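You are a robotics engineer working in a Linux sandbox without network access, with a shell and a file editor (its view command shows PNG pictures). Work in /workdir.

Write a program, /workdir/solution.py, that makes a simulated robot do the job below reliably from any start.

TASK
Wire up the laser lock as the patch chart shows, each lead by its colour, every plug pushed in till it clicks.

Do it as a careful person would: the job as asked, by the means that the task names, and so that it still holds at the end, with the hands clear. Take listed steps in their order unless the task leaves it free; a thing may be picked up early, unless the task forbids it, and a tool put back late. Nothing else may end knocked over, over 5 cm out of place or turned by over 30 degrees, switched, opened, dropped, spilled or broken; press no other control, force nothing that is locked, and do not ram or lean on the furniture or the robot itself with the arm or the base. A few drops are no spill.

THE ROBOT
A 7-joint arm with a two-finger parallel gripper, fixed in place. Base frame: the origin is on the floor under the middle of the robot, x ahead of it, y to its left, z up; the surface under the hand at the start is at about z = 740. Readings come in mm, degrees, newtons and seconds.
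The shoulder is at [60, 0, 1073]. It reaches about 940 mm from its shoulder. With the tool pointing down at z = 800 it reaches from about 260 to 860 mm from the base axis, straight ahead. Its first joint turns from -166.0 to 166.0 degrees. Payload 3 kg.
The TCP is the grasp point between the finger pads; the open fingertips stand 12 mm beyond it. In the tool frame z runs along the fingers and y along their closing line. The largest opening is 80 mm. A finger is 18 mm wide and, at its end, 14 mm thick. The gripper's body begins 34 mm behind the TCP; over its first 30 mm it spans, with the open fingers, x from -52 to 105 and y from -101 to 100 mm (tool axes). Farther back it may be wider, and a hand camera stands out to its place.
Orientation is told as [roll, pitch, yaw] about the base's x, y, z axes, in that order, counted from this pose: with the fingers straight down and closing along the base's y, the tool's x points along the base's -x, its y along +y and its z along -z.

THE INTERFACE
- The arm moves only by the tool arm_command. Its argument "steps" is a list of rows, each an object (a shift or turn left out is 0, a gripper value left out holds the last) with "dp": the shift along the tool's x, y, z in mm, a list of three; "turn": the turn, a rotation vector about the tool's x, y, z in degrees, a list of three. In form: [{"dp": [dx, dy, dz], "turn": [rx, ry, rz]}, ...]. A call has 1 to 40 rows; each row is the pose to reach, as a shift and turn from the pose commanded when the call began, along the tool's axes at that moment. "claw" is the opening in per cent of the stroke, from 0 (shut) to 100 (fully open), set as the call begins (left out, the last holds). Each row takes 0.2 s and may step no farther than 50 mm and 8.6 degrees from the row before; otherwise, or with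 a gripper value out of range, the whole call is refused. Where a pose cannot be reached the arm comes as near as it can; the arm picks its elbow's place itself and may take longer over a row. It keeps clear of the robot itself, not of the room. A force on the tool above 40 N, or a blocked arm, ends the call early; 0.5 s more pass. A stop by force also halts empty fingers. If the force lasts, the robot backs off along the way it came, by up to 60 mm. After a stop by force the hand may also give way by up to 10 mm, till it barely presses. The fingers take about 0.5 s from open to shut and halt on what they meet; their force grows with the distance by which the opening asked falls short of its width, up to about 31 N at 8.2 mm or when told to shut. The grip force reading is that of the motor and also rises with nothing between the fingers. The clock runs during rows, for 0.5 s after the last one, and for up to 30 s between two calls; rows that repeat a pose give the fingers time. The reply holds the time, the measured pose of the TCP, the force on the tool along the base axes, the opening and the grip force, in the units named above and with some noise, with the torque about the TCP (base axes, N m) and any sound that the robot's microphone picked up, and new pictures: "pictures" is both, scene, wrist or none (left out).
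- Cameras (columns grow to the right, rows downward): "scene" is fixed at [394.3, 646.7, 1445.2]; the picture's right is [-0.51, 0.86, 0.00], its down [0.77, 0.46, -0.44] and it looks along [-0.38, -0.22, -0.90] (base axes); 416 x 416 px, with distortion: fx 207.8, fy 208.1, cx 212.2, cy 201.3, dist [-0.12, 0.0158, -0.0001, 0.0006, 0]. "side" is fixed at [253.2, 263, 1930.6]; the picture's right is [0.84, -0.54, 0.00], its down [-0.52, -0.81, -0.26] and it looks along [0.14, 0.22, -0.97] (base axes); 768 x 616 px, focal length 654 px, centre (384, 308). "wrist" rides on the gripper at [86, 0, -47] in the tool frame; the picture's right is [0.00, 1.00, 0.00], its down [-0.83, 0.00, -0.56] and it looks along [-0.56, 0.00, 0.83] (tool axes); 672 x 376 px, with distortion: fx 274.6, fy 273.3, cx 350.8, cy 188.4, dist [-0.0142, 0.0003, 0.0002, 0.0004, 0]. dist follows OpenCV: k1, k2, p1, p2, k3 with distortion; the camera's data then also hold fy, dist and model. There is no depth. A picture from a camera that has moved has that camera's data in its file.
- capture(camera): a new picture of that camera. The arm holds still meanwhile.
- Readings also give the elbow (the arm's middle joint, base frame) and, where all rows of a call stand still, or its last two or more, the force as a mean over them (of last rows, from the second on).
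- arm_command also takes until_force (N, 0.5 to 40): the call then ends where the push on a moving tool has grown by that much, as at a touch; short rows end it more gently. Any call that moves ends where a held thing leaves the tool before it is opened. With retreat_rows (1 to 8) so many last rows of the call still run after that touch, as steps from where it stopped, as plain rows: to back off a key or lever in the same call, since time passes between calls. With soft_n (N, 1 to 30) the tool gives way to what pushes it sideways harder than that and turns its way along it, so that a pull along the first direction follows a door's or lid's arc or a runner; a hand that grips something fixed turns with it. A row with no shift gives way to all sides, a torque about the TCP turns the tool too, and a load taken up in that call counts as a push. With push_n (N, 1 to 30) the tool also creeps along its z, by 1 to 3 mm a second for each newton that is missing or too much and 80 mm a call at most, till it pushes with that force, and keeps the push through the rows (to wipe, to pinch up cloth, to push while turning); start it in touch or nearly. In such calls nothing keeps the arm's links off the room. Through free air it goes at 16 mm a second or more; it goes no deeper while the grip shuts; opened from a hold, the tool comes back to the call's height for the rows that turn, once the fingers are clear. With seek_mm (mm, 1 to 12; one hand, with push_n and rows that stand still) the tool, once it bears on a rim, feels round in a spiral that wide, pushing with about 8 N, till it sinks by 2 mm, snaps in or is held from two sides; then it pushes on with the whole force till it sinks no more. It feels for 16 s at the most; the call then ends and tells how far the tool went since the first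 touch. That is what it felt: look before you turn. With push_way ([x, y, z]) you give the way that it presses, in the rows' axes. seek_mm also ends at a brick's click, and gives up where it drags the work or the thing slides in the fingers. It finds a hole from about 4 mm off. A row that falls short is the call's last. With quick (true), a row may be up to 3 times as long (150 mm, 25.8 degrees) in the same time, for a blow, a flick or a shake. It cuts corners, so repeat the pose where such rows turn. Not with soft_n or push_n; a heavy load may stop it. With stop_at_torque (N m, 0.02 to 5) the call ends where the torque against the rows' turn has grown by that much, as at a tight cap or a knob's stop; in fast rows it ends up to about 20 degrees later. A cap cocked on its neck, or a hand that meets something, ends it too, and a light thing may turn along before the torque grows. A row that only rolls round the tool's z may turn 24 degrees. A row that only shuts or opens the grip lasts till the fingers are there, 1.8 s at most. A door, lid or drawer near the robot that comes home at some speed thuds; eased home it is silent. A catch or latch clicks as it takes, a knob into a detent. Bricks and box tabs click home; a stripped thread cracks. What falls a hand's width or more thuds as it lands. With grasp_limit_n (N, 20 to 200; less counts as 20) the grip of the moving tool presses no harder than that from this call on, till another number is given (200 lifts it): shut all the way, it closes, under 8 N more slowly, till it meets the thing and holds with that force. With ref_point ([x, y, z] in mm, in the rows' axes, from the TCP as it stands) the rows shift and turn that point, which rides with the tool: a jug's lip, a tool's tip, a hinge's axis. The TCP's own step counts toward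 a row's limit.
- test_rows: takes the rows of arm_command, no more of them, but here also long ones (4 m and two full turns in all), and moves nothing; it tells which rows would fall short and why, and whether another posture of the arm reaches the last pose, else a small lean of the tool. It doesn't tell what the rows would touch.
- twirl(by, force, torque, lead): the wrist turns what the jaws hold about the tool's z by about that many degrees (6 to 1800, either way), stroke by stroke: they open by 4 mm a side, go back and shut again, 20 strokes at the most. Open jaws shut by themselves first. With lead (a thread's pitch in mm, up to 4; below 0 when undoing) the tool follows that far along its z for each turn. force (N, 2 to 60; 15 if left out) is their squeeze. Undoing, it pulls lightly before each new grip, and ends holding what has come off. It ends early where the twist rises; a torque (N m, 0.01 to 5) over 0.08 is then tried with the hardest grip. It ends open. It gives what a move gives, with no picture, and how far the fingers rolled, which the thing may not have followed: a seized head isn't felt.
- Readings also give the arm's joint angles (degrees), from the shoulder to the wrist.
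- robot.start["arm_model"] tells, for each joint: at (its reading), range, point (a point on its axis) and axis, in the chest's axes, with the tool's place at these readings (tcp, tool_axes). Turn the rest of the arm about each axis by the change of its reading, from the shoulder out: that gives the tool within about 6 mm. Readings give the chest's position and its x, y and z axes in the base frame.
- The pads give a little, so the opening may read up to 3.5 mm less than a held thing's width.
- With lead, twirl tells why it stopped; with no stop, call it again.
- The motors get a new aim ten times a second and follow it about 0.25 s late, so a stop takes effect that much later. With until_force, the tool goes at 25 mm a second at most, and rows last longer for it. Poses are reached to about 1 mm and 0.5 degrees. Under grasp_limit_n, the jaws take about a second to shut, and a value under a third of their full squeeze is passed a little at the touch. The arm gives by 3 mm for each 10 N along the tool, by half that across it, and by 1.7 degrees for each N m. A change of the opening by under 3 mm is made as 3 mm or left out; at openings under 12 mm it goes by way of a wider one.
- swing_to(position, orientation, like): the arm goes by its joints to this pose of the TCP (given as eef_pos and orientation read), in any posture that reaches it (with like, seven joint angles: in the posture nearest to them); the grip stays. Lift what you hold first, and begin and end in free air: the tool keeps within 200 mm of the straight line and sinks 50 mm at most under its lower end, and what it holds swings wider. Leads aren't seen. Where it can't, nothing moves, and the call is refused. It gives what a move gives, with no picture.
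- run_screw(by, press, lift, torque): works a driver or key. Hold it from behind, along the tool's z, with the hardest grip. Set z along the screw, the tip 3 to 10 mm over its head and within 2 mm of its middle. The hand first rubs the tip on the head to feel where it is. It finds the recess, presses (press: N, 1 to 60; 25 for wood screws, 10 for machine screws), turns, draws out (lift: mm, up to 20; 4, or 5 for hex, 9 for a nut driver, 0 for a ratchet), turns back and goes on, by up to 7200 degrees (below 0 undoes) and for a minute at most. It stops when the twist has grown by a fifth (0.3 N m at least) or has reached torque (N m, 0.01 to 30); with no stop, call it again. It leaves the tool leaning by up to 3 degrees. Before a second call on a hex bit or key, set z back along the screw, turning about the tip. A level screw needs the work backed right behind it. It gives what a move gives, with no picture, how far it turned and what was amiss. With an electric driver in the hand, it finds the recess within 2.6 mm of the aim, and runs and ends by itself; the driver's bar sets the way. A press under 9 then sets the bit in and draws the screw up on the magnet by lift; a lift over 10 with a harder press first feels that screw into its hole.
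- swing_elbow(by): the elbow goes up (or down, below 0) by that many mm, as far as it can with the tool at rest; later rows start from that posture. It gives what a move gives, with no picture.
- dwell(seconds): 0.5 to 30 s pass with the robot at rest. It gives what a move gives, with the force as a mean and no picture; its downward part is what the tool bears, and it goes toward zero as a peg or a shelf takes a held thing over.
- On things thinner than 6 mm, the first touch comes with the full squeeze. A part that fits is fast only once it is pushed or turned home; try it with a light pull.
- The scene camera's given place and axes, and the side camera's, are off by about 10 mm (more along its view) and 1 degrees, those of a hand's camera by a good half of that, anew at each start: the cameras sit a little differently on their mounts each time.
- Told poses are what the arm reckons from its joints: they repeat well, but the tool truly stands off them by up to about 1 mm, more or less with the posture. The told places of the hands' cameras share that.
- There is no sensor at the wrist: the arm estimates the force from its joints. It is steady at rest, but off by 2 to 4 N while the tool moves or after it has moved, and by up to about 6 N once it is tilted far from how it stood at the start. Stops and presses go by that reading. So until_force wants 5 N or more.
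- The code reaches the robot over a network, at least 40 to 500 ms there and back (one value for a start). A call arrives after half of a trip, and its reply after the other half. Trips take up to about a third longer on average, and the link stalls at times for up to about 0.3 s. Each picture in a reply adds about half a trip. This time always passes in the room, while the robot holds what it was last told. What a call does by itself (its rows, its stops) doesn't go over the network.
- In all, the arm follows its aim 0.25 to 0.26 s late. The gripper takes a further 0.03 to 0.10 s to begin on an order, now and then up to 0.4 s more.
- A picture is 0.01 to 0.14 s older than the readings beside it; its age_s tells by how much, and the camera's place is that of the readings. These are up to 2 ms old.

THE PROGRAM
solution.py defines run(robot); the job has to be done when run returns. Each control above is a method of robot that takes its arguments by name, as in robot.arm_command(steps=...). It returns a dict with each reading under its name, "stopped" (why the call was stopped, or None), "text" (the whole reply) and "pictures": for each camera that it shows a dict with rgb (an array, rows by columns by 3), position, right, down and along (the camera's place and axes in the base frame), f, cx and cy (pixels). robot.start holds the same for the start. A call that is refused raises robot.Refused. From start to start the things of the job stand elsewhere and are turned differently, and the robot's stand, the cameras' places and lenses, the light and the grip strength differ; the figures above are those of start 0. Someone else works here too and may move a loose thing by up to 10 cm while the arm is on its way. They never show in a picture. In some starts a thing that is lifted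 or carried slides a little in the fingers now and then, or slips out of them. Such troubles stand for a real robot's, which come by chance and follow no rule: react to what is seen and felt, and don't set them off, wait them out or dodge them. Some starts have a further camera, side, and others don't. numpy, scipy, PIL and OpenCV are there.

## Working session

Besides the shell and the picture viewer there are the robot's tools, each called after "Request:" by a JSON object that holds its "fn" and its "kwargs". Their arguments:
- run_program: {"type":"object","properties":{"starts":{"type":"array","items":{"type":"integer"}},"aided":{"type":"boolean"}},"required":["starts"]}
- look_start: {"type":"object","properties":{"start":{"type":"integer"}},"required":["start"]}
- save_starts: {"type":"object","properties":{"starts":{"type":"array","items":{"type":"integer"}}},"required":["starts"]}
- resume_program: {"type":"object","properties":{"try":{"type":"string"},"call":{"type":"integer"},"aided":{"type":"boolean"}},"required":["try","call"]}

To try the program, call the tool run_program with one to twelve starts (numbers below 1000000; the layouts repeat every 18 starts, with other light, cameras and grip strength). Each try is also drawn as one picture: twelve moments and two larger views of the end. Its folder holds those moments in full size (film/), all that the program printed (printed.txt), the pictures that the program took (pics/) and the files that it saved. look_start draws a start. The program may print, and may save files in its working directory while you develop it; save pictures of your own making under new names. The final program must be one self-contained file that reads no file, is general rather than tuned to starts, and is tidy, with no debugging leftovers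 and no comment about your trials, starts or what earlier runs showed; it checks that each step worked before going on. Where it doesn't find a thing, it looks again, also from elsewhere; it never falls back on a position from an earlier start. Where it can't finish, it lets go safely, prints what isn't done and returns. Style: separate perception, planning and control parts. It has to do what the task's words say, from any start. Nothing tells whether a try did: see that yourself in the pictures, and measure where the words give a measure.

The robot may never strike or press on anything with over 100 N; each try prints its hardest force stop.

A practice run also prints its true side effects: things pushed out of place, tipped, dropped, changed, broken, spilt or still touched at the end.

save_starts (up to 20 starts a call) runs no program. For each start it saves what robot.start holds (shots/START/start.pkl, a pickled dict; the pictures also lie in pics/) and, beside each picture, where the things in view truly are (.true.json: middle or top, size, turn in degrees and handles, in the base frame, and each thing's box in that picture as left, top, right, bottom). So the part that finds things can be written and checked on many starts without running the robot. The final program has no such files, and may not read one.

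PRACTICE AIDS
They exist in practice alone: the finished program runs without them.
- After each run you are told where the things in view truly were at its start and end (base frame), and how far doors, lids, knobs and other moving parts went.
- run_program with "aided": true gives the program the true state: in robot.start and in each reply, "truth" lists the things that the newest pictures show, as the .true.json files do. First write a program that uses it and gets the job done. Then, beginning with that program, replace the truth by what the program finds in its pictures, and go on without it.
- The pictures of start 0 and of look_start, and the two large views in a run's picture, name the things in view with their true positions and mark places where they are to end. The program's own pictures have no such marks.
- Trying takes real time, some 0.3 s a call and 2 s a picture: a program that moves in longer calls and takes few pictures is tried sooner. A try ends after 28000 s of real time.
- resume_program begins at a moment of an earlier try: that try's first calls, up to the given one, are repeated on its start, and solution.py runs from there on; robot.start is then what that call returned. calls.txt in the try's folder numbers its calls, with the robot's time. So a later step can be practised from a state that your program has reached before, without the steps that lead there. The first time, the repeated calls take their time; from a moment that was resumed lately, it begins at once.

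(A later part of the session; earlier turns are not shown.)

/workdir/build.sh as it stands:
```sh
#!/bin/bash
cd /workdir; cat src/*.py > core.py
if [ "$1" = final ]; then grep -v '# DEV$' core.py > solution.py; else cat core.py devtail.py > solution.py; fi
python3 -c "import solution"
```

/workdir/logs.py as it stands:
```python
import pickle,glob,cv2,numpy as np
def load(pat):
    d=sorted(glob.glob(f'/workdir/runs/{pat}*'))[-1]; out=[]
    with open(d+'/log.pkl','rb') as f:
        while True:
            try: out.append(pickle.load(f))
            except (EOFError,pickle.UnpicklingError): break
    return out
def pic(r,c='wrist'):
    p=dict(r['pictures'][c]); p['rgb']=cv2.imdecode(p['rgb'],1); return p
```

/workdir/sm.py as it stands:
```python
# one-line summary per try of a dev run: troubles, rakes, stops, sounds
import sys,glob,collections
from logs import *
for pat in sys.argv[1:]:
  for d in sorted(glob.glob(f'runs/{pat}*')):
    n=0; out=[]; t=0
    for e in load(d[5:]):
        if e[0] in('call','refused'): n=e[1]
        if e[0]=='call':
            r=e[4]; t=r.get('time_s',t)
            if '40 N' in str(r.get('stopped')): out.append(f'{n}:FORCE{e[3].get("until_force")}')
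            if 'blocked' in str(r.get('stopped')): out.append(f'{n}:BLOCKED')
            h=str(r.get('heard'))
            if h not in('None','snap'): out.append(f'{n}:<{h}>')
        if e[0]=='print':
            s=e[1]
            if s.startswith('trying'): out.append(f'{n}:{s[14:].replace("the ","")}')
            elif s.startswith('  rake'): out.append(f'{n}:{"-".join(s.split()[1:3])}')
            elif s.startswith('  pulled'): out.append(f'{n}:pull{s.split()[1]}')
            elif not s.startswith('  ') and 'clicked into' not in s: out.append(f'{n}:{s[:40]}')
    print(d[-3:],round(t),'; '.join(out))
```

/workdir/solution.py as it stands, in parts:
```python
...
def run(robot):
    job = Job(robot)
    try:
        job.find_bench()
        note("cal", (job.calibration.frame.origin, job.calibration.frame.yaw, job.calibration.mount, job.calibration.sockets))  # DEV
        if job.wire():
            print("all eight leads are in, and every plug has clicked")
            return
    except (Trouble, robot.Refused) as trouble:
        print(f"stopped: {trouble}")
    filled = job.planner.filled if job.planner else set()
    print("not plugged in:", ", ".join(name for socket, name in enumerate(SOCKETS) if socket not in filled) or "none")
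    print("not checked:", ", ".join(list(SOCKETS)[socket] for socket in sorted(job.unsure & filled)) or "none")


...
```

```bash
cd /workdir; python3 sm.py 031 | sed 's/all eight leads are in, and every plug h/DONE/'
```

```text
232 1155 93:white-boot; 294:green-boot; 361:orange-boot; 415:no plug can be taken; 424:no plug can be taken; 433:the black lead comes out again, as it sh; 441:<pop>; 441:pull12; 451:<pop>; 451:pull15; 469:no room for hand at purple plug; 487:purple-boot; 591:DONE
233 1222 89:orange-boot; 243:yellow-boot; 369:green-boot; 431:green-boot; 489:DONE
234 1534 136:pin did not find its hole; 192:plug did not click into MIXER REF; 199:no room for hand at white plug; 205:no room for hand at white plug; 215:<pop>; 215:pull8; 281:plug did not click into CLOCK REF; 316:purple-boot; 331:orange-boot; 621:DONE
235 1358 184:<pop, pop>; 216:pin did not find its hole; 218:a plug was heard coming out; 372:purple-boot; 615:green-boot; 688:DONE
236 1129 144:<pop>; 144:pull2; 291:purple-boot; 488:DONE
237 1352 107:orange-boot; 183:green-boot; 443:green-boot; 540:pin did not find its hole; 598:DONE
238 1271 87:green-boot; 163:purple-boot; 393:white-cord; 418:orange-boot; 543:plug did not click into MIXER REF; 603:DONE
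239 1068 94:orange-boot; 154:purple-boot; 356:arm would not get through with orange plug; 420:green-boot; 476:DONE
240 1158 218:white-boot; 354:orange-boot; 538:DONE
241 1474 89:green-boot; 172:plug did not click into DETECTOR OUT; 228:plug did not click into DETECTOR OUT; 235:no room for hand at red plug; 245:<pop>; 245:pull4; 305:white-boot; 476:plug did not click into MIXER REF; 655:purple-boot; 714:DONE
242 927 183:green-boot; 243:white-boot; 444:DONE
243 959 233:purple-boot; 433:DONE
```

```bash
cd /workdir; ls; ls src; wc -l src/*.py; cat build.sh
```

```text
base.py
build.sh
c214.pkl
chart.py
cl.py
common.py
core.py
corr0.npy
cs.py
data.py
devtail.py
e50.py
e51.py
e52.py
ed.py
endcheck.py
exp_lay.py
exp_stress.py
exp_tail.py
feel.pkl
final_024.py
frames.pkl
geo.py
held.pkl
kin.py
logs.py
mk_resume.py
mkx.py
mont.py
o.txt
o020.txt
o020b.txt
o023.txt
o37.txt
old_core.py
pics
pl.py
pushes016.pkl
rb.py
runs
shots
sm.py
solution.py
src
src_014
src_016
src_017
src_018
src_020
src_023
src_024
src_030
src_031
start0
t1.py
t10.py
t11.py
t12.py
t13.py
t14.py
t15.py
t16.py
t17.py
t18.py
t19.py
t2.py
t20.py
t21.py
t22.py
t23.py
t24.py
t24b.py
t25.py
t26.py
t27.py
t28.py
t29.py
t3.py
t30.py
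t31.py
t32.py
t33.py
t34.py
t35.py
t36.py
t37.py
t38.py
t39.py
t4.py
t40.py
t41.py
t42.py
t43.py
t44.py
t45.py
t46.py
t47.py
t48.py
t49.py
t5.py
t50.py
t51.py
t52.py
t53.py
t54.py
t55.py
t56.py
t57.py
t58.py
t59.py
t6.py
t60.py
t61.py
t62.py
t7.py
t70.py
t71.py
t72.py
t73.py
t74.py
t75.py
t76.py
t77.py
t78.py
t8.py
t9.py
top.py
tv.py
v
vw.py
x1.py
00_head.py
10_camera.py
20_plugs.py
30_kin.py
40_plan.py
50_arm.py
60_job.py
  127 src/00_head.py
  212 src/10_camera.py
  240 src/20_plugs.py
  173 src/30_kin.py
  460 src/40_plan.py
  130 src/50_arm.py
  457 src/60_job.py
 1799 total
#!/bin/bash
cd /workdir; cat src/*.py > core.py
if [ "$1" = final ]; then grep -v '# DEV$' core.py > solution.py; else cat core.py devtail.py > solution.py; fi
python3 -c "import solution"
```

```bash
cd /workdir; python3 sm.py 031; cat pl.py; cat cs.py; cat cl.py
```

```text
232 1155 93:white-boot; 294:green-boot; 361:orange-boot; 415:no plug can be taken; 424:no plug can be taken; 433:the black lead comes out again, as it sh; 441:<pop>; 441:pull12; 451:<pop>; 451:pull15; 469:no room for hand at purple plug; 487:purple-boot; 591:all eight leads are in, and every plug h
233 1222 89:orange-boot; 243:yellow-boot; 369:green-boot; 431:green-boot; 489:all eight leads are in, and every plug h
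234 1534 136:pin did not find its hole; 192:plug did not click into MIXER REF; 199:no room for hand at white plug; 205:no room for hand at white plug; 215:<pop>; 215:pull8; 281:plug did not click into CLOCK REF; 316:purple-boot; 331:orange-boot; 621:all eight leads are in, and every plug h
235 1358 184:<pop, pop>; 216:pin did not find its hole; 218:a plug was heard coming out; 372:purple-boot; 615:green-boot; 688:all eight leads are in, and every plug h
236 1129 144:<pop>; 144:pull2; 291:purple-boot; 488:all eight leads are in, and every plug h
237 1352 107:orange-boot; 183:green-boot; 443:green-boot; 540:pin did not find its hole; 598:all eight leads are in, and every plug h
238 1271 87:green-boot; 163:purple-boot; 393:white-cord; 418:orange-boot; 543:plug did not click into MIXER REF; 603:all eight leads are in, and every plug h
239 1068 94:orange-boot; 154:purple-boot; 356:arm would not get through with orange plug; 420:green-boot; 476:all eight leads are in, and every plug h
240 1158 218:white-boot; 354:orange-boot; 538:all eight leads are in, and every plug h
241 1474 89:green-boot; 172:plug did not click into DETECTOR OUT; 228:plug did not click into DETECTOR OUT; 235:no room for hand at red plug; 245:<pop>; 245:pull4; 305:white-boot; 476:plug did not click into MIXER REF; 655:purple-boot; 714:all eight leads are in, and every plug h
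242 927 183:green-boot; 243:white-boot; 444:all eight leads are in, and every plug h
243 959 233:purple-boot; 433:all eight leads are in, and every plug h
import sys,glob
from logs import *
for pat in sys.argv[1:]:
  for d in sorted(glob.glob(f'runs/{pat}*')):
    n=0; print('==',d)
    for e in load(d[5:]):
        if e[0] in('call','refused'): n=e[1]
        if e[0]=='print': print(n,e[1].replace('array','').replace('np.float64','').replace('  ',' ').replace('. ',' ').replace('plug ','')[:170])
        if e[0]=='refused': print(n,'refused',e[2],e[4][:50])
# cs.py run a-b ...: call summaries
from data import *
import sys
np.set_printoptions(suppress=True,linewidth=220,precision=0)
L=load(sys.argv[1]); c=[e[2] for e in L if e[0]=='note' and e[1]=='cal']; F=Frame(*c[0][:2]) if c else Frame()
R=[tuple(map(int,(a.split('-')*2)[:2])) for a in sys.argv[2:]]
for e in L:
    if e[0]=='call' and any(a<=e[1]<=b for a,b in R):
        r=e[4]
        if 'eef_pos' not in r: print(e[1],e[2]); continue
        p=hand_pose(F.local(r['eef_pos']),F.axes.T@Rotation.from_euler('xyz',r['orientation'],degrees=True).as_matrix()@FINGERS_DOWN)
        kw={k:v for k,v in e[3].items() if k not in('steps','like','position','orientation')}
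        extra=[l for l in r['text'].split('\n') if 'short' in l or 'note' in l]
        print(e[1],e[2][:5],len(e[3].get('steps',[])),r['time_s'],p.round(1),np.array(r['joint angles']).round(),r['width'],(np.array(r['contact_force'])@F.axes).round(),kw or '',r.get('heard') or '',(r['stopped'] or '')[:60],extra or '')
# cl.py run cols scale n n n : wrist pictures (upright) of calls
from data import *
from mont import mont
import sys
L=load(sys.argv[1]); P={e[1]:e[4] for e in L if e[0]=='call' and 'wrist' in e[4]['pictures']}
ns=[]
for a in sys.argv[4:]:
    lo,hi=(a.split('-')*2)[:2] if '-' in a else (a,a); ns+=[n for n in P if int(lo)<=n<=int(hi)]
mont([gam(pic(P[n])['rgb'])[::-1,::-1].copy() for n in ns],int(sys.argv[2]),float(sys.argv[3]),labels=ns)
```

```bash
cd /workdir; cat src/00_head.py src/10_camera.py
```

```text
"""Wire up the laser lock: eight coloured leads into the sixteen sockets of two boxes.

Apart from the first search for the boxes, everything is reckoned in the bench frame:
u runs along the front panels from the first socket, v runs into the panels and h is the
height over the table, all in mm.  A hand pose is [u, v, h, yaw, tilt, roll]: yaw is the
heading of the hand (90 faces the panels) and tilt leans the fingers toward that heading.
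"""
import re
from collections import namedtuple
from contextlib import suppress
from copy import copy
from functools import lru_cache
from itertools import islice, product

import cv2
import numpy as np
from scipy import fft
from scipy.optimize import least_squares
from scipy.spatial import KDTree
from scipy.spatial.transform import Rotation

# ======================================================================================
# The job and the shapes of its parts
# ======================================================================================

SOCKETS = {                                     # name: place along the panels
    "DETECTOR OUT": 0, "DETECTOR MON": 40, "SCOPE X": 93, "SCOPE Y": 133,
    "MIXER SIG": 186, "MIXER MON": 226, "MIXER REF": 266, "MIXER ERR": 306,
    "CLOCK REF": 390, "CLOCK MOD": 430, "SERVO IN": 483, "SERVO FAST": 523,
    "SERVO SLOW": 563, "LASER MOD": 616, "LASER CUR": 656, "LASER PZT": 696}
CHART = {
    "red": ("DETECTOR OUT", "MIXER SIG"), "yellow": ("DETECTOR MON", "SCOPE X"),
    "green": ("MIXER MON", "SCOPE Y"), "white": ("CLOCK REF", "MIXER REF"),
    "blue": ("MIXER ERR", "SERVO IN"), "purple": ("CLOCK MOD", "LASER MOD"),
    "orange": ("SERVO FAST", "LASER CUR"), "black": ("SERVO SLOW", "LASER PZT")}
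COLOURS = list(CHART)
PAIRS = {colour: [list(SOCKETS).index(name) for name in names] for colour, names in CHART.items()}
SOCKET_U = np.array(list(SOCKETS.values()), float)
SOCKET_H = 39.9
BOXES = np.array([[-40, -2, 0], [736, 134, 105]], float)    # corners of both boxes together
SHOULDER_H = 333                                # the robot's foot is about level with the table

# A plug's axis is measured from the line between its coloured body and its metal sleeve.
PLUG_R, BODY_LENGTH, SLEEVE_R = 6.5, 16.0, 5.6
SEATED = 12.5                                   # that line's distance from the panel when home


# ======================================================================================
# Geometry
# ======================================================================================

UP = np.array([0.0, 0.0, 1.0])
FINGERS_DOWN = np.diag([-1.0, 1.0, -1.0])


def heading(yaw, pitch=0.0):
    """Unit vector with this yaw and pitch in degrees."""
    a, b = np.radians([yaw, pitch])
    return np.array([np.cos(a) * np.cos(b), np.sin(a) * np.cos(b), np.sin(b)])


def bearing(vector):
    return np.degrees(np.arctan2(vector[1], vector[0]))


def near_angle(angle, reference):
    """The same angle, within half a turn of the reference."""
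    return reference + (angle - reference + 180) % 360 - 180


def hand_axes(pose):
    """Tool axes (as columns) of one hand pose or of many."""
    angles = np.asarray(pose)[..., 3:] * [1, -1, 1]
    return Rotation.from_euler("ZYX", angles, degrees=True).as_matrix() @ FINGERS_DOWN


def hand_pose(position, axes, yaw=90.0):
    """The pose with these tool axes whose yaw is nearest to the given one."""
    z, y, x = Rotation.from_matrix(axes @ FINGERS_DOWN).as_euler("ZYX", degrees=True)
    return np.array([*position, near_angle(z, yaw), -y, x])


def shifted(pose, by):
    return np.r_[pose[:3] + by, pose[3:]]


def at_height(pose, h):
    return np.r_[pose[:2], h, pose[3:]]


def spread(corners, step=40.0, turn=7.0, ramp=1):
    """Poses along a polyline at most a step and a turn apart, easing in and out over `ramp` of them."""
    corners = np.asarray(corners, float)
    legs = np.diff(corners, axis=0)
    cost = np.maximum(np.linalg.norm(legs[:, :3], axis=1) / step, np.linalg.norm(legs[:, 3:], axis=1) / turn)
    marks = np.r_[0, np.cumsum(cost + 1e-6)]
    n = int(np.ceil(marks[-1])) + ramp - 1
    speed = np.minimum(np.minimum(np.arange(n) + 1, n - np.arange(n)), ramp)
    done = np.cumsum(speed) / speed.sum() * marks[-1]
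    return np.stack([np.interp(done, marks, column) for column in corners.T], axis=1)


def box_distance(points, box):
    """Signed distance from points to an upright box given by two corners."""
    out = np.maximum(box[0] - points, points - box[1])
    return np.linalg.norm(np.maximum(out, 0), axis=-1) + np.minimum(out.max(axis=-1), 0)


def orthonormal(matrix):
    u, _, vt = np.linalg.svd(matrix)
    return u @ vt


class Frame:
    """A level frame, placed in the robot's base frame."""

    def __init__(self, origin=(0, 0, 0), yaw=0.0):
        self.origin, self.yaw = np.array(origin, float), yaw
        self.axes = Rotation.from_euler("z", yaw, degrees=True).as_matrix()

    def local(self, points):
        return (np.asarray(points) - self.origin) @ self.axes

    def base(self, points):
        return np.asarray(points) @ self.axes.T + self.origin


# ======================================================================================
# Perception: cameras and boxes
# ======================================================================================

class View:
    """A picture with its camera's place in a frame; `mount` corrects that place in the camera's axes."""

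    def __init__(self, picture, frame, mount=np.zeros(6)):
        told = frame.axes.T @ orthonormal(np.array([picture[k] for k in ("right", "down", "along")]).T)
        self.rgb = picture["rgb"]
        self.eye = frame.local(picture["position"]) + told @ mount[:3]
        self.axes = told @ Rotation.from_rotvec(mount[3:], degrees=True).as_matrix()
        self.lens = np.array([[picture["f"], 0, picture["cx"]],
                              [0, picture.get("fy", picture["f"]), picture["cy"]], [0, 0, 1]])
        self.dist = np.array(picture.get("dist", np.zeros(5)), float)

    def project(self, points):
        """Pixels of points; those far outside the view come out negative."""
        q = (np.asarray(points, float) - self.eye) @ self.axes
        depth = np.maximum(q[..., 2], 1e-3)
        x, y = q[..., 0] / depth, q[..., 1] / depth
        k1, k2, p1, p2, k3 = self.dist
        r2 = x * x + y * y
        gain = 1 + r2 * (k1 + r2 * (k2 + r2 * k3))
        pixels = np.stack([x * gain + 2 * p1 * x * y + p2 * (r2 + 2 * x * x),
                           y * gain + p1 * (r2 + 2 * y * y) + 2 * p2 * x * y], axis=-1)
        return np.where(r2[..., None] < 5, pixels * self.lens.diagonal()[:2] + self.lens[:2, 2], -100.0)

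    def shows(self, points, margin=0):
        pixels = self.project(points)
        return ((pixels >= margin) & (pixels < np.array(self.rgb.shape[1::-1]) - 1 - margin)).all(axis=-1)

    def rays(self, pixels):
        flat = cv2.undistortPoints(np.reshape(pixels, (-1, 1, 2)).astype(float), self.lens, self.dist)[:, 0]
        return np.c_[flat, np.ones(len(flat))] @ self.axes.T

    def at_level(self, pixels, h):
        """The points at height h that these pixels show."""
        rays = self.rays(pixels)
        return self.eye + rays * ((h - self.eye[2]) / np.minimum(rays[:, 2], -1e-3))[:, None]

    def sample(self, points, image=None):
        """The picture (or an image of its size) at a grid of points."""
        pixels = self.project(points).astype(np.float32)
        return cv2.remap(self.rgb if image is None else image, pixels, None, cv2.INTER_LINEAR)


def grid(corner, across, down, columns, rows):
    x, y = np.meshgrid(np.arange(columns), np.arange(rows))
    return np.asarray(corner, float) + x[..., None] * np.asarray(across) + y[..., None] * np.asarray(down)


def blur(image, sigma):
    return cv2.GaussianBlur(image, (0, 0), sigma)


def detail(image, mask, sigma):
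    """An image less its local mean within a mask."""
    return (image - blur(image * mask, sigma) / (blur(mask, sigma) + 1e-6)) * mask


def lid_pattern():
    """Light and dark of the boxes' tops at 1 mm a pixel, with its middle at u = 348, v = 66."""
    pattern, mask = np.zeros((2, 180, 820), np.float32)

    def paint(image, u0, u1, v0, v1, shade):
        image[int(v0 + 24):int(v1 + 24), int(u0 + 62):int(u1 + 62)] = shade

    paint(mask, -33, 729, 2, 131, 1)
    paint(pattern, 343, 353, 0, 133, -0.8)                          # gap between the boxes
    for box in (0, 390):
        paint(pattern, box - 26, box + 332, 6, 34, 0.25)            # white strip
        paint(pattern, box - 26, box + 332, 34, 57, -0.55)          # blue strip
        for vent in range(box + 21, box + 301, 20):
            paint(pattern, vent, vent + 4, 76, 120, -0.8)
    for u in SOCKET_U:                                              # lettering
        paint(pattern, u - 15, u + 15, 15, 26, -0.1)
    for u, width in ((20, 78), (113, 72), (246, 68), (410, 74), (523, 74), (656, 70)):
        paint(pattern, u - width / 2, u + width / 2, 38, 53, -0.1)
    pattern = detail(blur(pattern, 2.5), mask, 16)
    return pattern / np.sqrt((pattern ** 2).sum() * mask.sum())


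def guess_benches(views, table_z):
    """Rough bench frames with their scores, the best first, from the boxes' tops in views of the base frame."""
    size, cell, half = 560, 4.0, 110
    corner = np.array([200 - size * cell / 2, -size * cell / 2, table_z + BOXES[1, 2]])
    points = grid(corner, [cell / 2, 0, 0], [0, cell / 2, 0], 2 * size, 2 * size)
    spectra = []
    for view in views:
        top, seen = (cv2.resize(image.astype(np.float32), (size, size), interpolation=cv2.INTER_AREA)
                     for image in (view.sample(points)[..., :2].mean(axis=2), view.shows(points)))
        top = detail(np.log(top + 12), (seen > 0.99).astype(np.float32), 4)
        spectra.append(fft.rfft2(top / np.sqrt(blur(top * top, 8) + 0.05 ** 2)))
    pattern, found = lid_pattern(), []
    for yaw in np.arange(-180, 180, 1.5):
        turn = Frame(yaw=yaw).axes
        warp = np.c_[turn[:2, :2].T * cell, [410, 90] - turn[:2, :2].T @ [half * cell, half * cell]]
        kernel = cv2.warpAffine(pattern, warp, (2 * half + 1,) * 2, flags=cv2.INTER_LINEAR | cv2.WARP_INVERSE_MAP)
        kernel = np.conj(fft.rfft2(kernel * cell ** 2, (size, size)))
        for spectrum in spectra:
            match = fft.irfft2(spectrum * kernel, (size, size))
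            row, column = np.unravel_index(match.argmax(), match.shape)
            middle = corner[:2] + ((np.array([column, row]) + half) % size + 0.25) * cell
            found.append((match.max(), Frame(np.r_[middle, table_z] - turn @ [348, 66, 0], yaw)))
    guesses = []
    for score, frame in sorted(found, key=lambda item: -item[0]):
        u, v, _ = frame.local([0, 0, 0])
        in_reach = -250 < u < 950 and -900 < v < -350
        if in_reach and all(abs(near_angle(frame.yaw - other.yaw, 0)) > 8 for _, other in guesses):
            guesses.append((score, frame))
    return guesses[:2]


def socket_holes(view, band):
    """Pixels of the dark round holes that the panels show within `band` mm of the sockets' height."""
    cell, reach = 0.5, 16
    points = grid([-70, 0, SOCKET_H + band + 9], [cell, 0, 0], [0, 0, -cell], 1680, int((2 * band + 18) / cell))
    grey = blur(view.sample(points).astype(np.float32).mean(axis=2), 1)
    y, x = np.mgrid[-reach:reach + 1, -reach:reach + 1] * cell
    r = np.hypot(x, y)
    hole, rim = r < 2.8, (r > 4.3) & (r < 7.5)
    score = cv2.filter2D(np.log(grey + 5), -1, (rim / rim.sum() - hole / hole.sum()).astype(np.float32))
    peaks = (score == cv2.dilate(score, np.ones((31, 31)))) & (score > 0.45)
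    found = []
    for row, column in np.argwhere(peaks[reach:-reach, reach:-reach]):
        patch = grey[row:row + 2 * reach + 1, column:column + 2 * reach + 1]
        dark, light = patch[r < 1.5].mean(), np.median(patch[(r > 4) & (r < 5.5)])
        if patch[(r > 5) & (r < 8)].min() < max(0.45 * light, 0.7 * dark + 0.3 * light) or dark > 0.7 * light:
            continue
        weight = np.clip(((dark + light) / 2 - patch) / (light - dark) * 2 + 0.5, 0, 1) * (r < 5)
        offset = np.array([(weight * x).sum(), 0, -(weight * y).sum()]) / weight.sum()
        found.append(points[row + reach, column + reach] + offset)
    return view.project(np.reshape(found, (-1, 3)))


def match_socket_row(pictures, frame):
    """A calibration that roughly puts the sockets on the holes in these pictures, or None if there is none nearby."""
    holes = [(picture, socket_holes(View(picture, frame), 42)) for picture in pictures]
    best, least = None, 7.0
    for depth, yaw in product(np.arange(-24, 25, 3), np.arange(-4, 4.1, 0.5)):
        mount = np.array([0, 0, depth, 0, 0, 0], float)
        spots = np.vstack([View(picture, frame, mount).at_level(pixels, SOCKET_H)[:, :2]
                           for picture, pixels in holes if len(pixels)] + [np.zeros((0, 2))])
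        row = SOCKET_U[:, None] * heading(yaw)[:2]
        shifts = (spots[:, None] - row).reshape(-1, 2)
        for shift in shifts[np.linalg.norm(shifts + row[8] - [SOCKET_U[8], 0], axis=1) < 55]:
            miss = np.linalg.norm(spots[:, None] - shift - row, axis=2).min(axis=1)
            votes = np.exp(-(miss / 5) ** 2).sum()
            if votes > least:
                best, least = Calibration(Frame(frame.base([*shift, 0]), frame.yaw + yaw), mount), votes
    return best


class Calibration:
    """The bench frame, the sockets' places and the hand camera's mount, fitted to pictures of the sockets."""

    SPREAD = np.array([6, 6, 10, 0.7, 0.7, 0.7, 30, 30, 2, 3, 4, 4, 1])

    def __init__(self, frame, mount):
        self.first_frame, self.pictures = frame, []
        self.values, self.sightings = np.r_[mount, np.zeros(7)], []
        self.mount, self.frame, self.sockets = self._unpack(self.values)

    def _unpack(self, values):
        """Mount (6), shift and turn of the frame (4), shift and turn of the second box (3)."""
        frame = Frame(self.first_frame.base(values[6:9]), self.first_frame.yaw + values[9])
        sockets = np.c_[SOCKET_U, np.zeros(16), np.full(16, SOCKET_H)]
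        sockets[8:, 0] += values[10]
        sockets[8:, 1] += values[11] + np.radians(values[12]) * (SOCKET_U[8:] - SOCKET_U[8:].mean())
        return values[:6], frame, sockets

    def _sight(self, picture):
        view = self.view(picture)
        pixels = socket_holes(view, 9)
        if not len(pixels):
            return picture, np.zeros(0, int), np.zeros((0, 2))
        rays = view.rays(pixels)
        miss = np.abs((view.eye[0] - rays[:, 0] * view.eye[1] / rays[:, 1])[:, None] - self.sockets[:, 0])
        near = miss.min(axis=1) < 10
        return picture, miss.argmin(axis=1)[near], pixels[near]

    def _errors(self, values):
        mount, frame, sockets = self._unpack(values)
        return np.concatenate([(View(picture, frame, mount).project(sockets[which]) - pixels).ravel()
                               for picture, which, pixels in self.sightings] + [0.3 * values / self.SPREAD])

    def _solve(self):
        self.values = least_squares(self._errors, self.values, loss="soft_l1", f_scale=0.3, x_scale=self.SPREAD).x
        self.mount, self.frame, self.sockets = self._unpack(self.values)

    def add(self, pictures):
        self.pictures += pictures
        self.sightings += [self._sight(picture) for picture in pictures]
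        self._solve()

    def finish(self):
        """Find the holes anew with the fitted values; tell whether the fit is sound."""
        self.sightings = [self._sight(picture) for picture in self.pictures]
        self._solve()
        errors = np.abs(self._errors(self.values)[:-13])
        return len(errors) > 70 and np.percentile(errors, 75) < 1.6

    def view(self, picture):
        return View(picture, self.frame, self.mount)

    def open_sockets(self, picture):
        """The sockets whose holes a picture shows."""
        _, which, pixels = self._sight(picture)
        return set(which[np.linalg.norm(self.view(picture).project(self.sockets[which]) - pixels, axis=1) < 4].tolist())
```

```bash
cd /workdir; cat src/20_plugs.py src/50_arm.py
```

```text
# ======================================================================================
# Perception: plugs and cords
# ======================================================================================

Plug = namedtuple("Plug", "colour at yaw pitch quality")

TABLE = np.array([[-260, -290], [940, 70]], float)      # the part of the table that is searched
# Colours against the table: hue and strength of (red - green, yellow - blue) in logarithms, and the hue's leeway.
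HUES = {"red": (22, 1.1, 20), "orange": (61, 1.1, 14), "yellow": (89, 1.05, 14),
        "green": (182, 0.8, 30), "blue": (242, 1.2, 24), "purple": (303, 0.85, 26)}


def ramp(values, low, high):
    return np.clip((values - low) / (high - low), 0, 1)


def colour_maps(contrast):
    """How much each pixel is of each lead's colour, and last of anything but table, from its log contrast."""
    red, green, blue = cv2.split(contrast)
    strength, hue = cv2.cartToPolar(red - green, (red + green) / 2 - blue, angleInDegrees=True)
    maps = {name: ramp(strength, 0.25 * full, 0.65 * full) * ramp(np.abs(near_angle(hue - own, 0)), leeway + 4, leeway - 4)
            for name, (own, full, leeway) in HUES.items()}
    maps["white"] = (ramp(1.6 * blue - 0.3 * (red + green), 0.14, 0.38) * ramp(np.minimum(red, green), -0.3, -0.08)
                     * ramp(strength, 0.6, 0.45))
    maps["black"] = ramp(red + green + blue, -1.2, -2.5) * ramp(strength, 0.7, 0.5)
    return np.stack([maps[name] for name in COLOURS] + [ramp(np.linalg.norm(contrast, axis=2), 0.2, 0.55)])


def plug_probes():
    """Points on and round a plug that tell whether it is there.

    Each is: along the axis, across it, toward the camera, which way that last part counts
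    (0 toward the camera, -1 and 1 so that it lies outermost to the rear or front), weight of
    the lead's colour, weight of anything but table.
    """
    probes = []
    for along, across, radius, side, own, other in (
            ((-14.5, -11, -8, -5, -1.5), (0, 2.8, 5.4), PLUG_R, 0, 1.0, 0),     # body
            ((-14.5,), (3, 5.2), PLUG_R, -1, 1.0, 0),
            ((-14, -10, -6, -2), (7.7, 9.3), 0, 0, -0.8, 0),                    # beside it
            ((-17.5, -19.5), (5, 6.2), PLUG_R, -1, -0.8, 0),                    # behind it
            ((-18, -21, -24, -27), (0, 1.3), 0, 0, 0.6, 0),                     # boot
            ((-23, -27), (4.6,), PLUG_R, -1, -0.4, 0),
            ((1.5, 4), (0, 2.5, 4.6), 6, 0, -0.8, 0),                           # sleeve
            ((2.5, 6.5, 10.5), (0, 4.2), SLEEVE_R, 1, 0, 0.5),
            ((3, 6.5, 10), (7.5,), 0, 0, 0, -0.3),
            ((14, 17, 20.5), (0, 1.2), 0, 0, 0, 0.4),                           # pin
            ((15, 18, 21), (4.6,), SLEEVE_R, 1, 0, -0.35),
            ((25, 28), (0, 1.5), 3, 1, -0.3, -0.3)):
        probes += [[s, y, np.sqrt(max(radius ** 2 - y ** 2, 0)), side, own, other]
                   for s in along for y in {*across, *(-y for y in across)}]
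    return np.array(probes)


PROBES = plug_probes()


def plug_balls(at, yaw, pitch=0.0):
    """A plug as a row of balls: middle and radius."""
    along, radius = np.array([[-21, -12, -8, -4, 3, 8, 14, 20], [3.2, 6.8, 6.5, 6.5, 5.8, 5.8, 2.5, 2.5]])
    return np.c_[at + along[:, None] * heading(yaw, pitch), radius]


def seated_plug(socket):
    return socket - [0, SEATED, 0]


class TableView:
    """A hand camera's picture of the table, as maps of the leads' colours."""

    CELL = 2.0

    def __init__(self, view, hand, opening, filled_sockets):
        self.view = view
        columns, rows = ((TABLE[1] - TABLE[0]) / self.CELL).astype(int)
        self.floor = grid([*TABLE[0], 3], [self.CELL, 0, 0], [0, self.CELL, 0], columns, rows)
        hidden = self._hidden_pixels(hand, opening, filled_sockets)
        self.seen = view.shows(self.floor, 1) & (view.sample(self.floor, hidden) == 0) & ~self._behind_boxes()

        top = np.log(blur(view.sample(self.floor).astype(np.float32), 0.7) + 4)
        self.seen &= self._table_top(top)
        self.ground = self._bare_table(top)

        height, width = hidden.shape
        coarse = grid([1.5, 1.5], [4, 0], [0, 4], width // 4, height // 4)
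        cells = (view.at_level(coarse, 3)[:, :2] - TABLE[0]) / self.CELL
        cells = cv2.resize(cells.reshape(coarse.shape).astype(np.float32), (width, height))
        ground = cv2.remap(self.ground, cells, None, cv2.INTER_LINEAR)
        self.usable = (cv2.remap(self.seen.astype(np.uint8), cells, None, cv2.INTER_NEAREST) > 0) & (hidden == 0)
        self.maps = colour_maps(np.log(blur(view.rgb.astype(np.float32), 0.6) + 4) - ground) * self.usable

    def _hidden_pixels(self, hand, opening, filled_sockets):
        """The fingers and the plugs that are already in."""
        hidden = np.zeros(self.view.rgb.shape[:2], np.uint8)
        corners = np.array(np.meshgrid(*[[0, 1]] * 3)).reshape(3, -1).T
        solids = [hand[:3] + (low - 1 + corners * (high - low + 2)) @ hand_axes(hand).T
                  for low, high in hand_parts(opening)[6:]]
        solids += [socket + [-8, -34, -8] + corners * [16, 34, 16] for socket in filled_sockets]
        for solid in solids:
            pixels = self.view.project(solid)
            pixels = pixels[(pixels != -100).any(axis=1)]
            if len(pixels) > 2:
                cv2.fillConvexPoly(hidden, cv2.convexHull(pixels.astype(np.int32)), 255)
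        return hidden

    def _behind_boxes(self):
        bounds = (BOXES[:, None, None] - self.view.eye) / (self.floor - self.view.eye + 1e-9)
        enters, leaves = bounds.min(axis=0).max(axis=-1), bounds.max(axis=0).min(axis=-1)
        return (enters < leaves) & (enters < 1) & (leaves > 0)

    def _table_top(self, top):
        """The cells within the outline of all that has the table's tint."""
        middle = self.seen & (np.abs(self.floor[..., 1] + 130) < 125)
        outline = np.zeros(self.seen.shape, np.uint8)
        if middle.any():
            contrast = top - np.median(top[middle], axis=0)
            light = contrast.mean(axis=2)
            alike = self.seen & (light > -1.1) & (np.linalg.norm(contrast - light[..., None], axis=2) < 0.2)
            alike = cv2.morphologyEx(alike.astype(np.uint8), cv2.MORPH_OPEN, np.ones((7, 7)))
            _, labels = cv2.connectedComponents(alike)
            inner = np.isin(labels, labels[middle & (labels > 0)])
            if inner.any():
                cv2.fillConvexPoly(outline, cv2.convexHull(cv2.findNonZero(inner.astype(np.uint8))), 1)
        inside = (np.abs(self.floor[..., 0] - 340) < 570) & (self.floor[..., 1] > -250)
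        return (cv2.erode(outline, np.ones((5, 5))) > 0) | inside

    def _bare_table(self, top):
        """The table as it would look without the leads: local medians of its brightness and of its tint."""
        code = np.array([[80, 0, 0], [-80, 45, -80], [0, 0, 80]], np.float32)
        offset = np.array([128, 0, 128], np.float32)
        coded = np.clip(top @ code + offset + 0.5, 0, 255).astype(np.uint8)
        # Unseen cells are made half lowest and half highest, which leaves a median as it is.
        coded[~self.seen] = (np.indices(self.seen.shape).sum(axis=0) % 2 * 255)[~self.seen, None]
        return (cv2.medianBlur(coded, 27) - offset) @ np.linalg.inv(code)

    def top_map(self, colour):
        """One colour's map on the grid of the table."""
        return self.view.sample(self.floor, self.maps[COLOURS.index(colour)]) * self.seen

    def candidates(self, colour):
        """Places, not seen too much aslant, where a colour is thicker than a cord."""
        thick = blur(self.top_map(colour), 4 / self.CELL)
        peaks = (thick == cv2.dilate(thick, np.ones((9, 9)))) & (thick > 0.45)
        peaks &= np.linalg.norm(self.floor[..., :2] - self.view.eye[:2], axis=2) < 1.75 * self.view.eye[2]
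        spots = self.floor[peaks][np.argsort(-thick[peaks])[:6]]
        return self.view.at_level(self.view.project(spots), PLUG_R) if len(spots) else spots

    def cord(self, colour):
        """Points of the table that a lead covers, without the specks that the plugs' metal mirrors."""
        _, labels, stats, _ = cv2.connectedComponentsWithStats((self.top_map(colour) > 0.5).astype(np.uint8))
        long = np.hypot(stats[:, cv2.CC_STAT_WIDTH], stats[:, cv2.CC_STAT_HEIGHT]) > 42 / self.CELL
        return self.floor[long[labels] & (labels > 0)][:, :2]

    def match(self, colour, poses):
        return plug_match(self.view, self.maps, colour, poses)


def plug_match(view, maps, colour, poses):
    """How well (at best about 1) plugs at these [u, v, h, yaw, pitch] agree with a view's colour maps."""
    axis = heading(poses[:, 3], poses[:, 4]).T
    to_eye = view.eye - poses[:, :3]
    ahead = (to_eye * axis).sum(axis=1, keepdims=True)
    facing = to_eye - ahead * axis
    facing /= np.linalg.norm(facing, axis=1, keepdims=True)
    along, across, out, side, own, other = PROBES.T
    out = out * np.where(side == 0, 1, -side * np.sign(ahead))
    points = (poses[:, None, :3] + along[:, None] * axis[:, None] + out[..., None] * facing[:, None]
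              + across[:, None] * np.cross(axis, facing)[:, None])
    if colour in ("white", "black"):            # the metal mirrors both
        own = np.where((along > 0) & (along < 12), 0.3 * own, own)
    score = view.sample(points, maps[COLOURS.index(colour)]) @ own + view.sample(points, maps[-1]) @ other
    return score / (np.maximum(own, 0).sum() + np.maximum(other, 0).sum())


def climb(score, start, steps, rounds=7):
    """Climb a score, which takes rows of values, on ever finer grids; a step of 0 holds a value."""
    moves = np.unique(np.array(np.meshgrid(*[(-step, 0, step) for step in steps])).reshape(len(steps), -1).T, axis=0)
    best, scale = np.array(start, float), 1.0
    for _ in range(rounds):
        scores = score(best + scale * moves)
        best, scale = best + scale * moves[scores.argmax()], scale * 0.68
    return best, scores.max()


def find_plugs(table_view, colour):
    """The plugs of one colour that lie in a view."""
    plugs = []
    for spot in table_view.candidates(colour):
        starts = np.array([[*(spot + ahead * heading(yaw)), yaw, 0] for yaw in range(0, 360, 15) for ahead in (4, 8, 12)])
        scores = table_view.match(colour, starts)
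        first = starts[scores.argmax()]
        second = starts[np.where(np.abs(near_angle(starts[:, 3] - first[3], 0)) > 80, scores, -1).argmax()]
        pose, quality = max((climb(lambda poses: table_view.match(colour, poses), start, (2, 2, 0, 7, 0))
                             for start in (first, second)), key=lambda fit: fit[1])
        ends = pose[:3] + np.outer([-24, 20], heading(pose[3]))
        if quality > 0.5 and table_view.view.shows(ends).all():
            plugs.append(Plug(colour, pose[:3], pose[3], 0.0, quality))
    return plugs


def refit_plug(table_view, plug):
    """A known plug, fitted to another view."""
    pose, quality = climb(lambda poses: table_view.match(plug.colour, poses), [*plug.at, plug.yaw, 0], (2, 2, 0, 5, 0))
    return Plug(plug.colour, pose[:3], pose[3], 0.0, quality)


def distinct(plugs):
    """The best of several sightings of each plug, and at most two plugs of a colour."""
    kept = []
    for plug in sorted(plugs, key=lambda plug: -plug.quality):
        apart = all(np.linalg.norm(plug.at - other.at) > (28 if other.colour == plug.colour else 12) for other in kept)
        if apart and sum(other.colour == plug.colour for other in kept) < 2:
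            kept.append(plug)
    return kept


def measure_plug(table_views, plug):
    """A plug's place, height and pitch from close views at different angles."""
    def score(poses):
        lying = ((poses[:, 2] - PLUG_R) / 3) ** 2 + (poses[:, 4] / 6) ** 2
        return np.mean([view.match(plug.colour, poses) for view in table_views], axis=0) - 0.02 * np.log1p(lying)

    rays = (plug.at - table_views[0].view.eye) / (plug.at - table_views[0].view.eye)[2]
    pose, _ = max((climb(score, [*(plug.at + rays * rise), plug.yaw, 0], (1, 1, 0.8, 3, 3), 9) for rise in (0, 3.5, 8)),
                  key=lambda fit: fit[1])
    quality = min(view.match(plug.colour, pose[None])[0] for view in table_views)
    return Plug(plug.colour, pose[:3], pose[3], pose[4], quality)


def plug_back(view, expected):
    """The middle of the held plug's round back, in the upright plane through the place where it is expected."""
    image = np.log(blur(view.rgb.astype(np.float32), 0.6) + 8)
    spots = grid(expected - [2.5, 0, 7], [0.25, 0, 0], [0, 0, 0.2], 21, 61).reshape(-1, 1, 3)
    ring = heading(np.zeros(48), np.arange(48) * 7.5).T
    edge = view.sample(spots + (PLUG_R - 0.6) * ring, image) - view.sample(spots + (PLUG_R + 0.4) * ring, image)
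    edge += edge - edge.mean(axis=2, keepdims=True)                     # a change of tint counts double
    weight = 1 - 0.5 * ring[:, 2]                                       # only the lower rim stands against the panel
    return spots[(np.tanh(np.linalg.norm(edge, axis=2) / 0.45) @ weight).argmax(), 0]


# ======================================================================================
# Control: the arm
# ======================================================================================

class Trouble(Exception):
    """A step did not work out; the caller looks again and tries something else."""


class Arm:
    """Moves the hand through poses given in a frame."""

    SAFE_H = 250

    def __init__(self, robot):
        self.robot, self.reply, self.opening = robot, robot.start, 80.0
        self.frame = self.kinematics = self.pose = None
        self.pops = 0                           # how often a plug was heard coming out of a socket
        self.use_frame(Frame())

    def use_frame(self, frame):
        self.frame, self.kinematics = frame, Kinematics(self.robot.start, frame)
        self.pose = self._measured(90)
        self.pose[3] = self.kinematics.wrist_yaw(self.pose[3], self.pose)

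    def _measured(self, yaw):
        axes = Rotation.from_euler("xyz", self.reply["orientation"], degrees=True).as_matrix() @ FINGERS_DOWN
        return hand_pose(self.frame.local(self.reply["eef_pos"]), self.frame.axes.T @ axes, yaw)

    @property
    def joints(self):
        return np.array(self.reply["joint angles"], float)

    @property
    def width(self):
        return self.reply["width"]

    force = property(lambda self: np.array(self.reply["contact_force"]) @ self.frame.axes)  # DEV
    @property
    def holding(self):
        """Whether the fingers are shut on something as thick as a plug."""
        return self.opening == 0 and 9 < self.width < 13.6

    def heard(self, sound):
        return sound in str(self.reply.get("heard"))

    def picture(self):
        """A picture from the hand camera, once the hand has come to rest."""
        self.move(self.pose, pictures="wrist")
        return self.reply["pictures"]["wrist"]

    def _settle(self, reply, goal, slack=5.0):
        """Note where a call has left the hand; tell whether that is its goal."""
        self.reply = reply
        self.pose = self._measured((goal[3] + self.pose[3]) / 2 if reply["stopped"] else goal[3])
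        self.pops += str(reply.get("heard")).count("pop")
        miss = self.pose - goal
        return not reply["stopped"] and np.linalg.norm(miss[:3]) < slack and np.abs(miss[3:]).max() < 0.6 * slack

    def _rows(self, poses):
        axes = hand_axes(self.pose)
        turns = Rotation.from_matrix(axes.T @ hand_axes(poses)).as_rotvec(degrees=True)
        for before, turn in zip(turns, turns[1:]):
            if np.linalg.norm(turn - before) > 180:         # go on past half a turn, not back the other way
                turn *= 1 - 360 / np.linalg.norm(turn)
        shifts = (poses[:, :3] - self.pose[:3]) @ axes
        return [{"dp": shift.tolist(), "turn": turn.tolist()} for shift, turn in zip(shifts, turns)]

    def shortfall(self, *corners):
        """The first pose along this path that the arm would fall short of, or None; nothing moves."""
        poses = np.vstack([spread(leg, 200, 50) for leg in zip([self.pose, *corners], corners)])[:40]
        short = re.search(r"short: row (\d+)", self.robot.test_rows(steps=self._rows(poses))["text"])
        return short and poses[int(short[1]) - 1]

    def move(self, *corners, step=40.0, turn=7.0, ramp=1, rest=0, opening=None, slack=5.0, **options):
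        """Go through these poses and rest for some rows; tell whether the hand arrived."""
        poses = spread([self.pose, *corners], step, turn, ramp)
        poses = np.vstack([poses] + [poses[-1]] * rest)
        if opening is not None:
            self.opening, options["claw"] = opening, opening / 0.8
        while len(poses):
            count = min(40, np.argmax(np.r_[np.abs(poses[:, 3] - self.pose[3]) > 165, True]))
            part, poses = poses[:count], poses[count:]
            try:
                reply = self.robot.arm_command(steps=self._rows(part), **options)
            except self.robot.Refused as refusal:
                raise Trouble(f"a move was refused: {refusal}") from None
            if not self._settle(reply, part[-1], slack):
                return False
        return True

    def grip(self, opening):
        self.move(self.pose, rest=2, opening=opening)

    def swing(self, pose, posture):
        axes = self.frame.axes @ hand_axes(pose) @ FINGERS_DOWN
        try:
            reply = self.robot.swing_to(position=self.frame.base(pose[:3]).tolist(), like=posture.tolist(),
                                        orientation=Rotation.from_matrix(axes).as_euler("xyz", degrees=True).tolist())
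        except self.robot.Refused:
            return False
        return self._settle(reply, pose)

    def change_posture(self, posture):
        """Take another posture in short swings, which keep the hand in its place."""
        pose, swings = self.pose, int(np.abs(posture - self.joints).max() / 18) + 1
        return all(self.swing(pose, like) for like in np.linspace(self.joints, posture, swings + 1)[1:])

    def _swing_is_clear(self, posture):
        tcp, axes, _, _ = self.kinematics.forward(np.linspace(self.joints, posture, 24))
        return room_to_boxes(tcp, axes, self.opening) > 25 and room_to_table(tcp, axes, self.opening) > 65

    def travel(self, pose, posture=None):
        """Bring the empty hand to a pose in free air, over the top where the direct swing isn't clear."""
        if posture is None:
            posture, ease = self.kinematics.best_posture([pose, pose], self.joints)
            if ease < 2:
                raise Trouble("a pose is out of reach")
        if self._swing_is_clear(posture) and self.swing(pose, posture):
            return
        above = at_height(pose, max(pose[2], self.SAFE_H))
        posture = self.kinematics.follow(posture[None], spread([pose, above]))[0][0]
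        self.move(at_height(self.pose, max(self.pose[2], self.SAFE_H)))
        if not (self._swing_is_clear(posture) and self.swing(above, posture)):
            middle = np.array([*(self.kinematics.shoulder[:2] + [0, 400]), 350, 90, 0, 0])
            if not (self.swing(middle, self.kinematics.best_posture([middle, middle])[0]) and self.swing(above, posture)):
                raise Trouble("the arm found no way to a pose")
        if pose[2] < above[2] and not self.move(pose):
            raise Trouble("the arm fell short of a pose")
```

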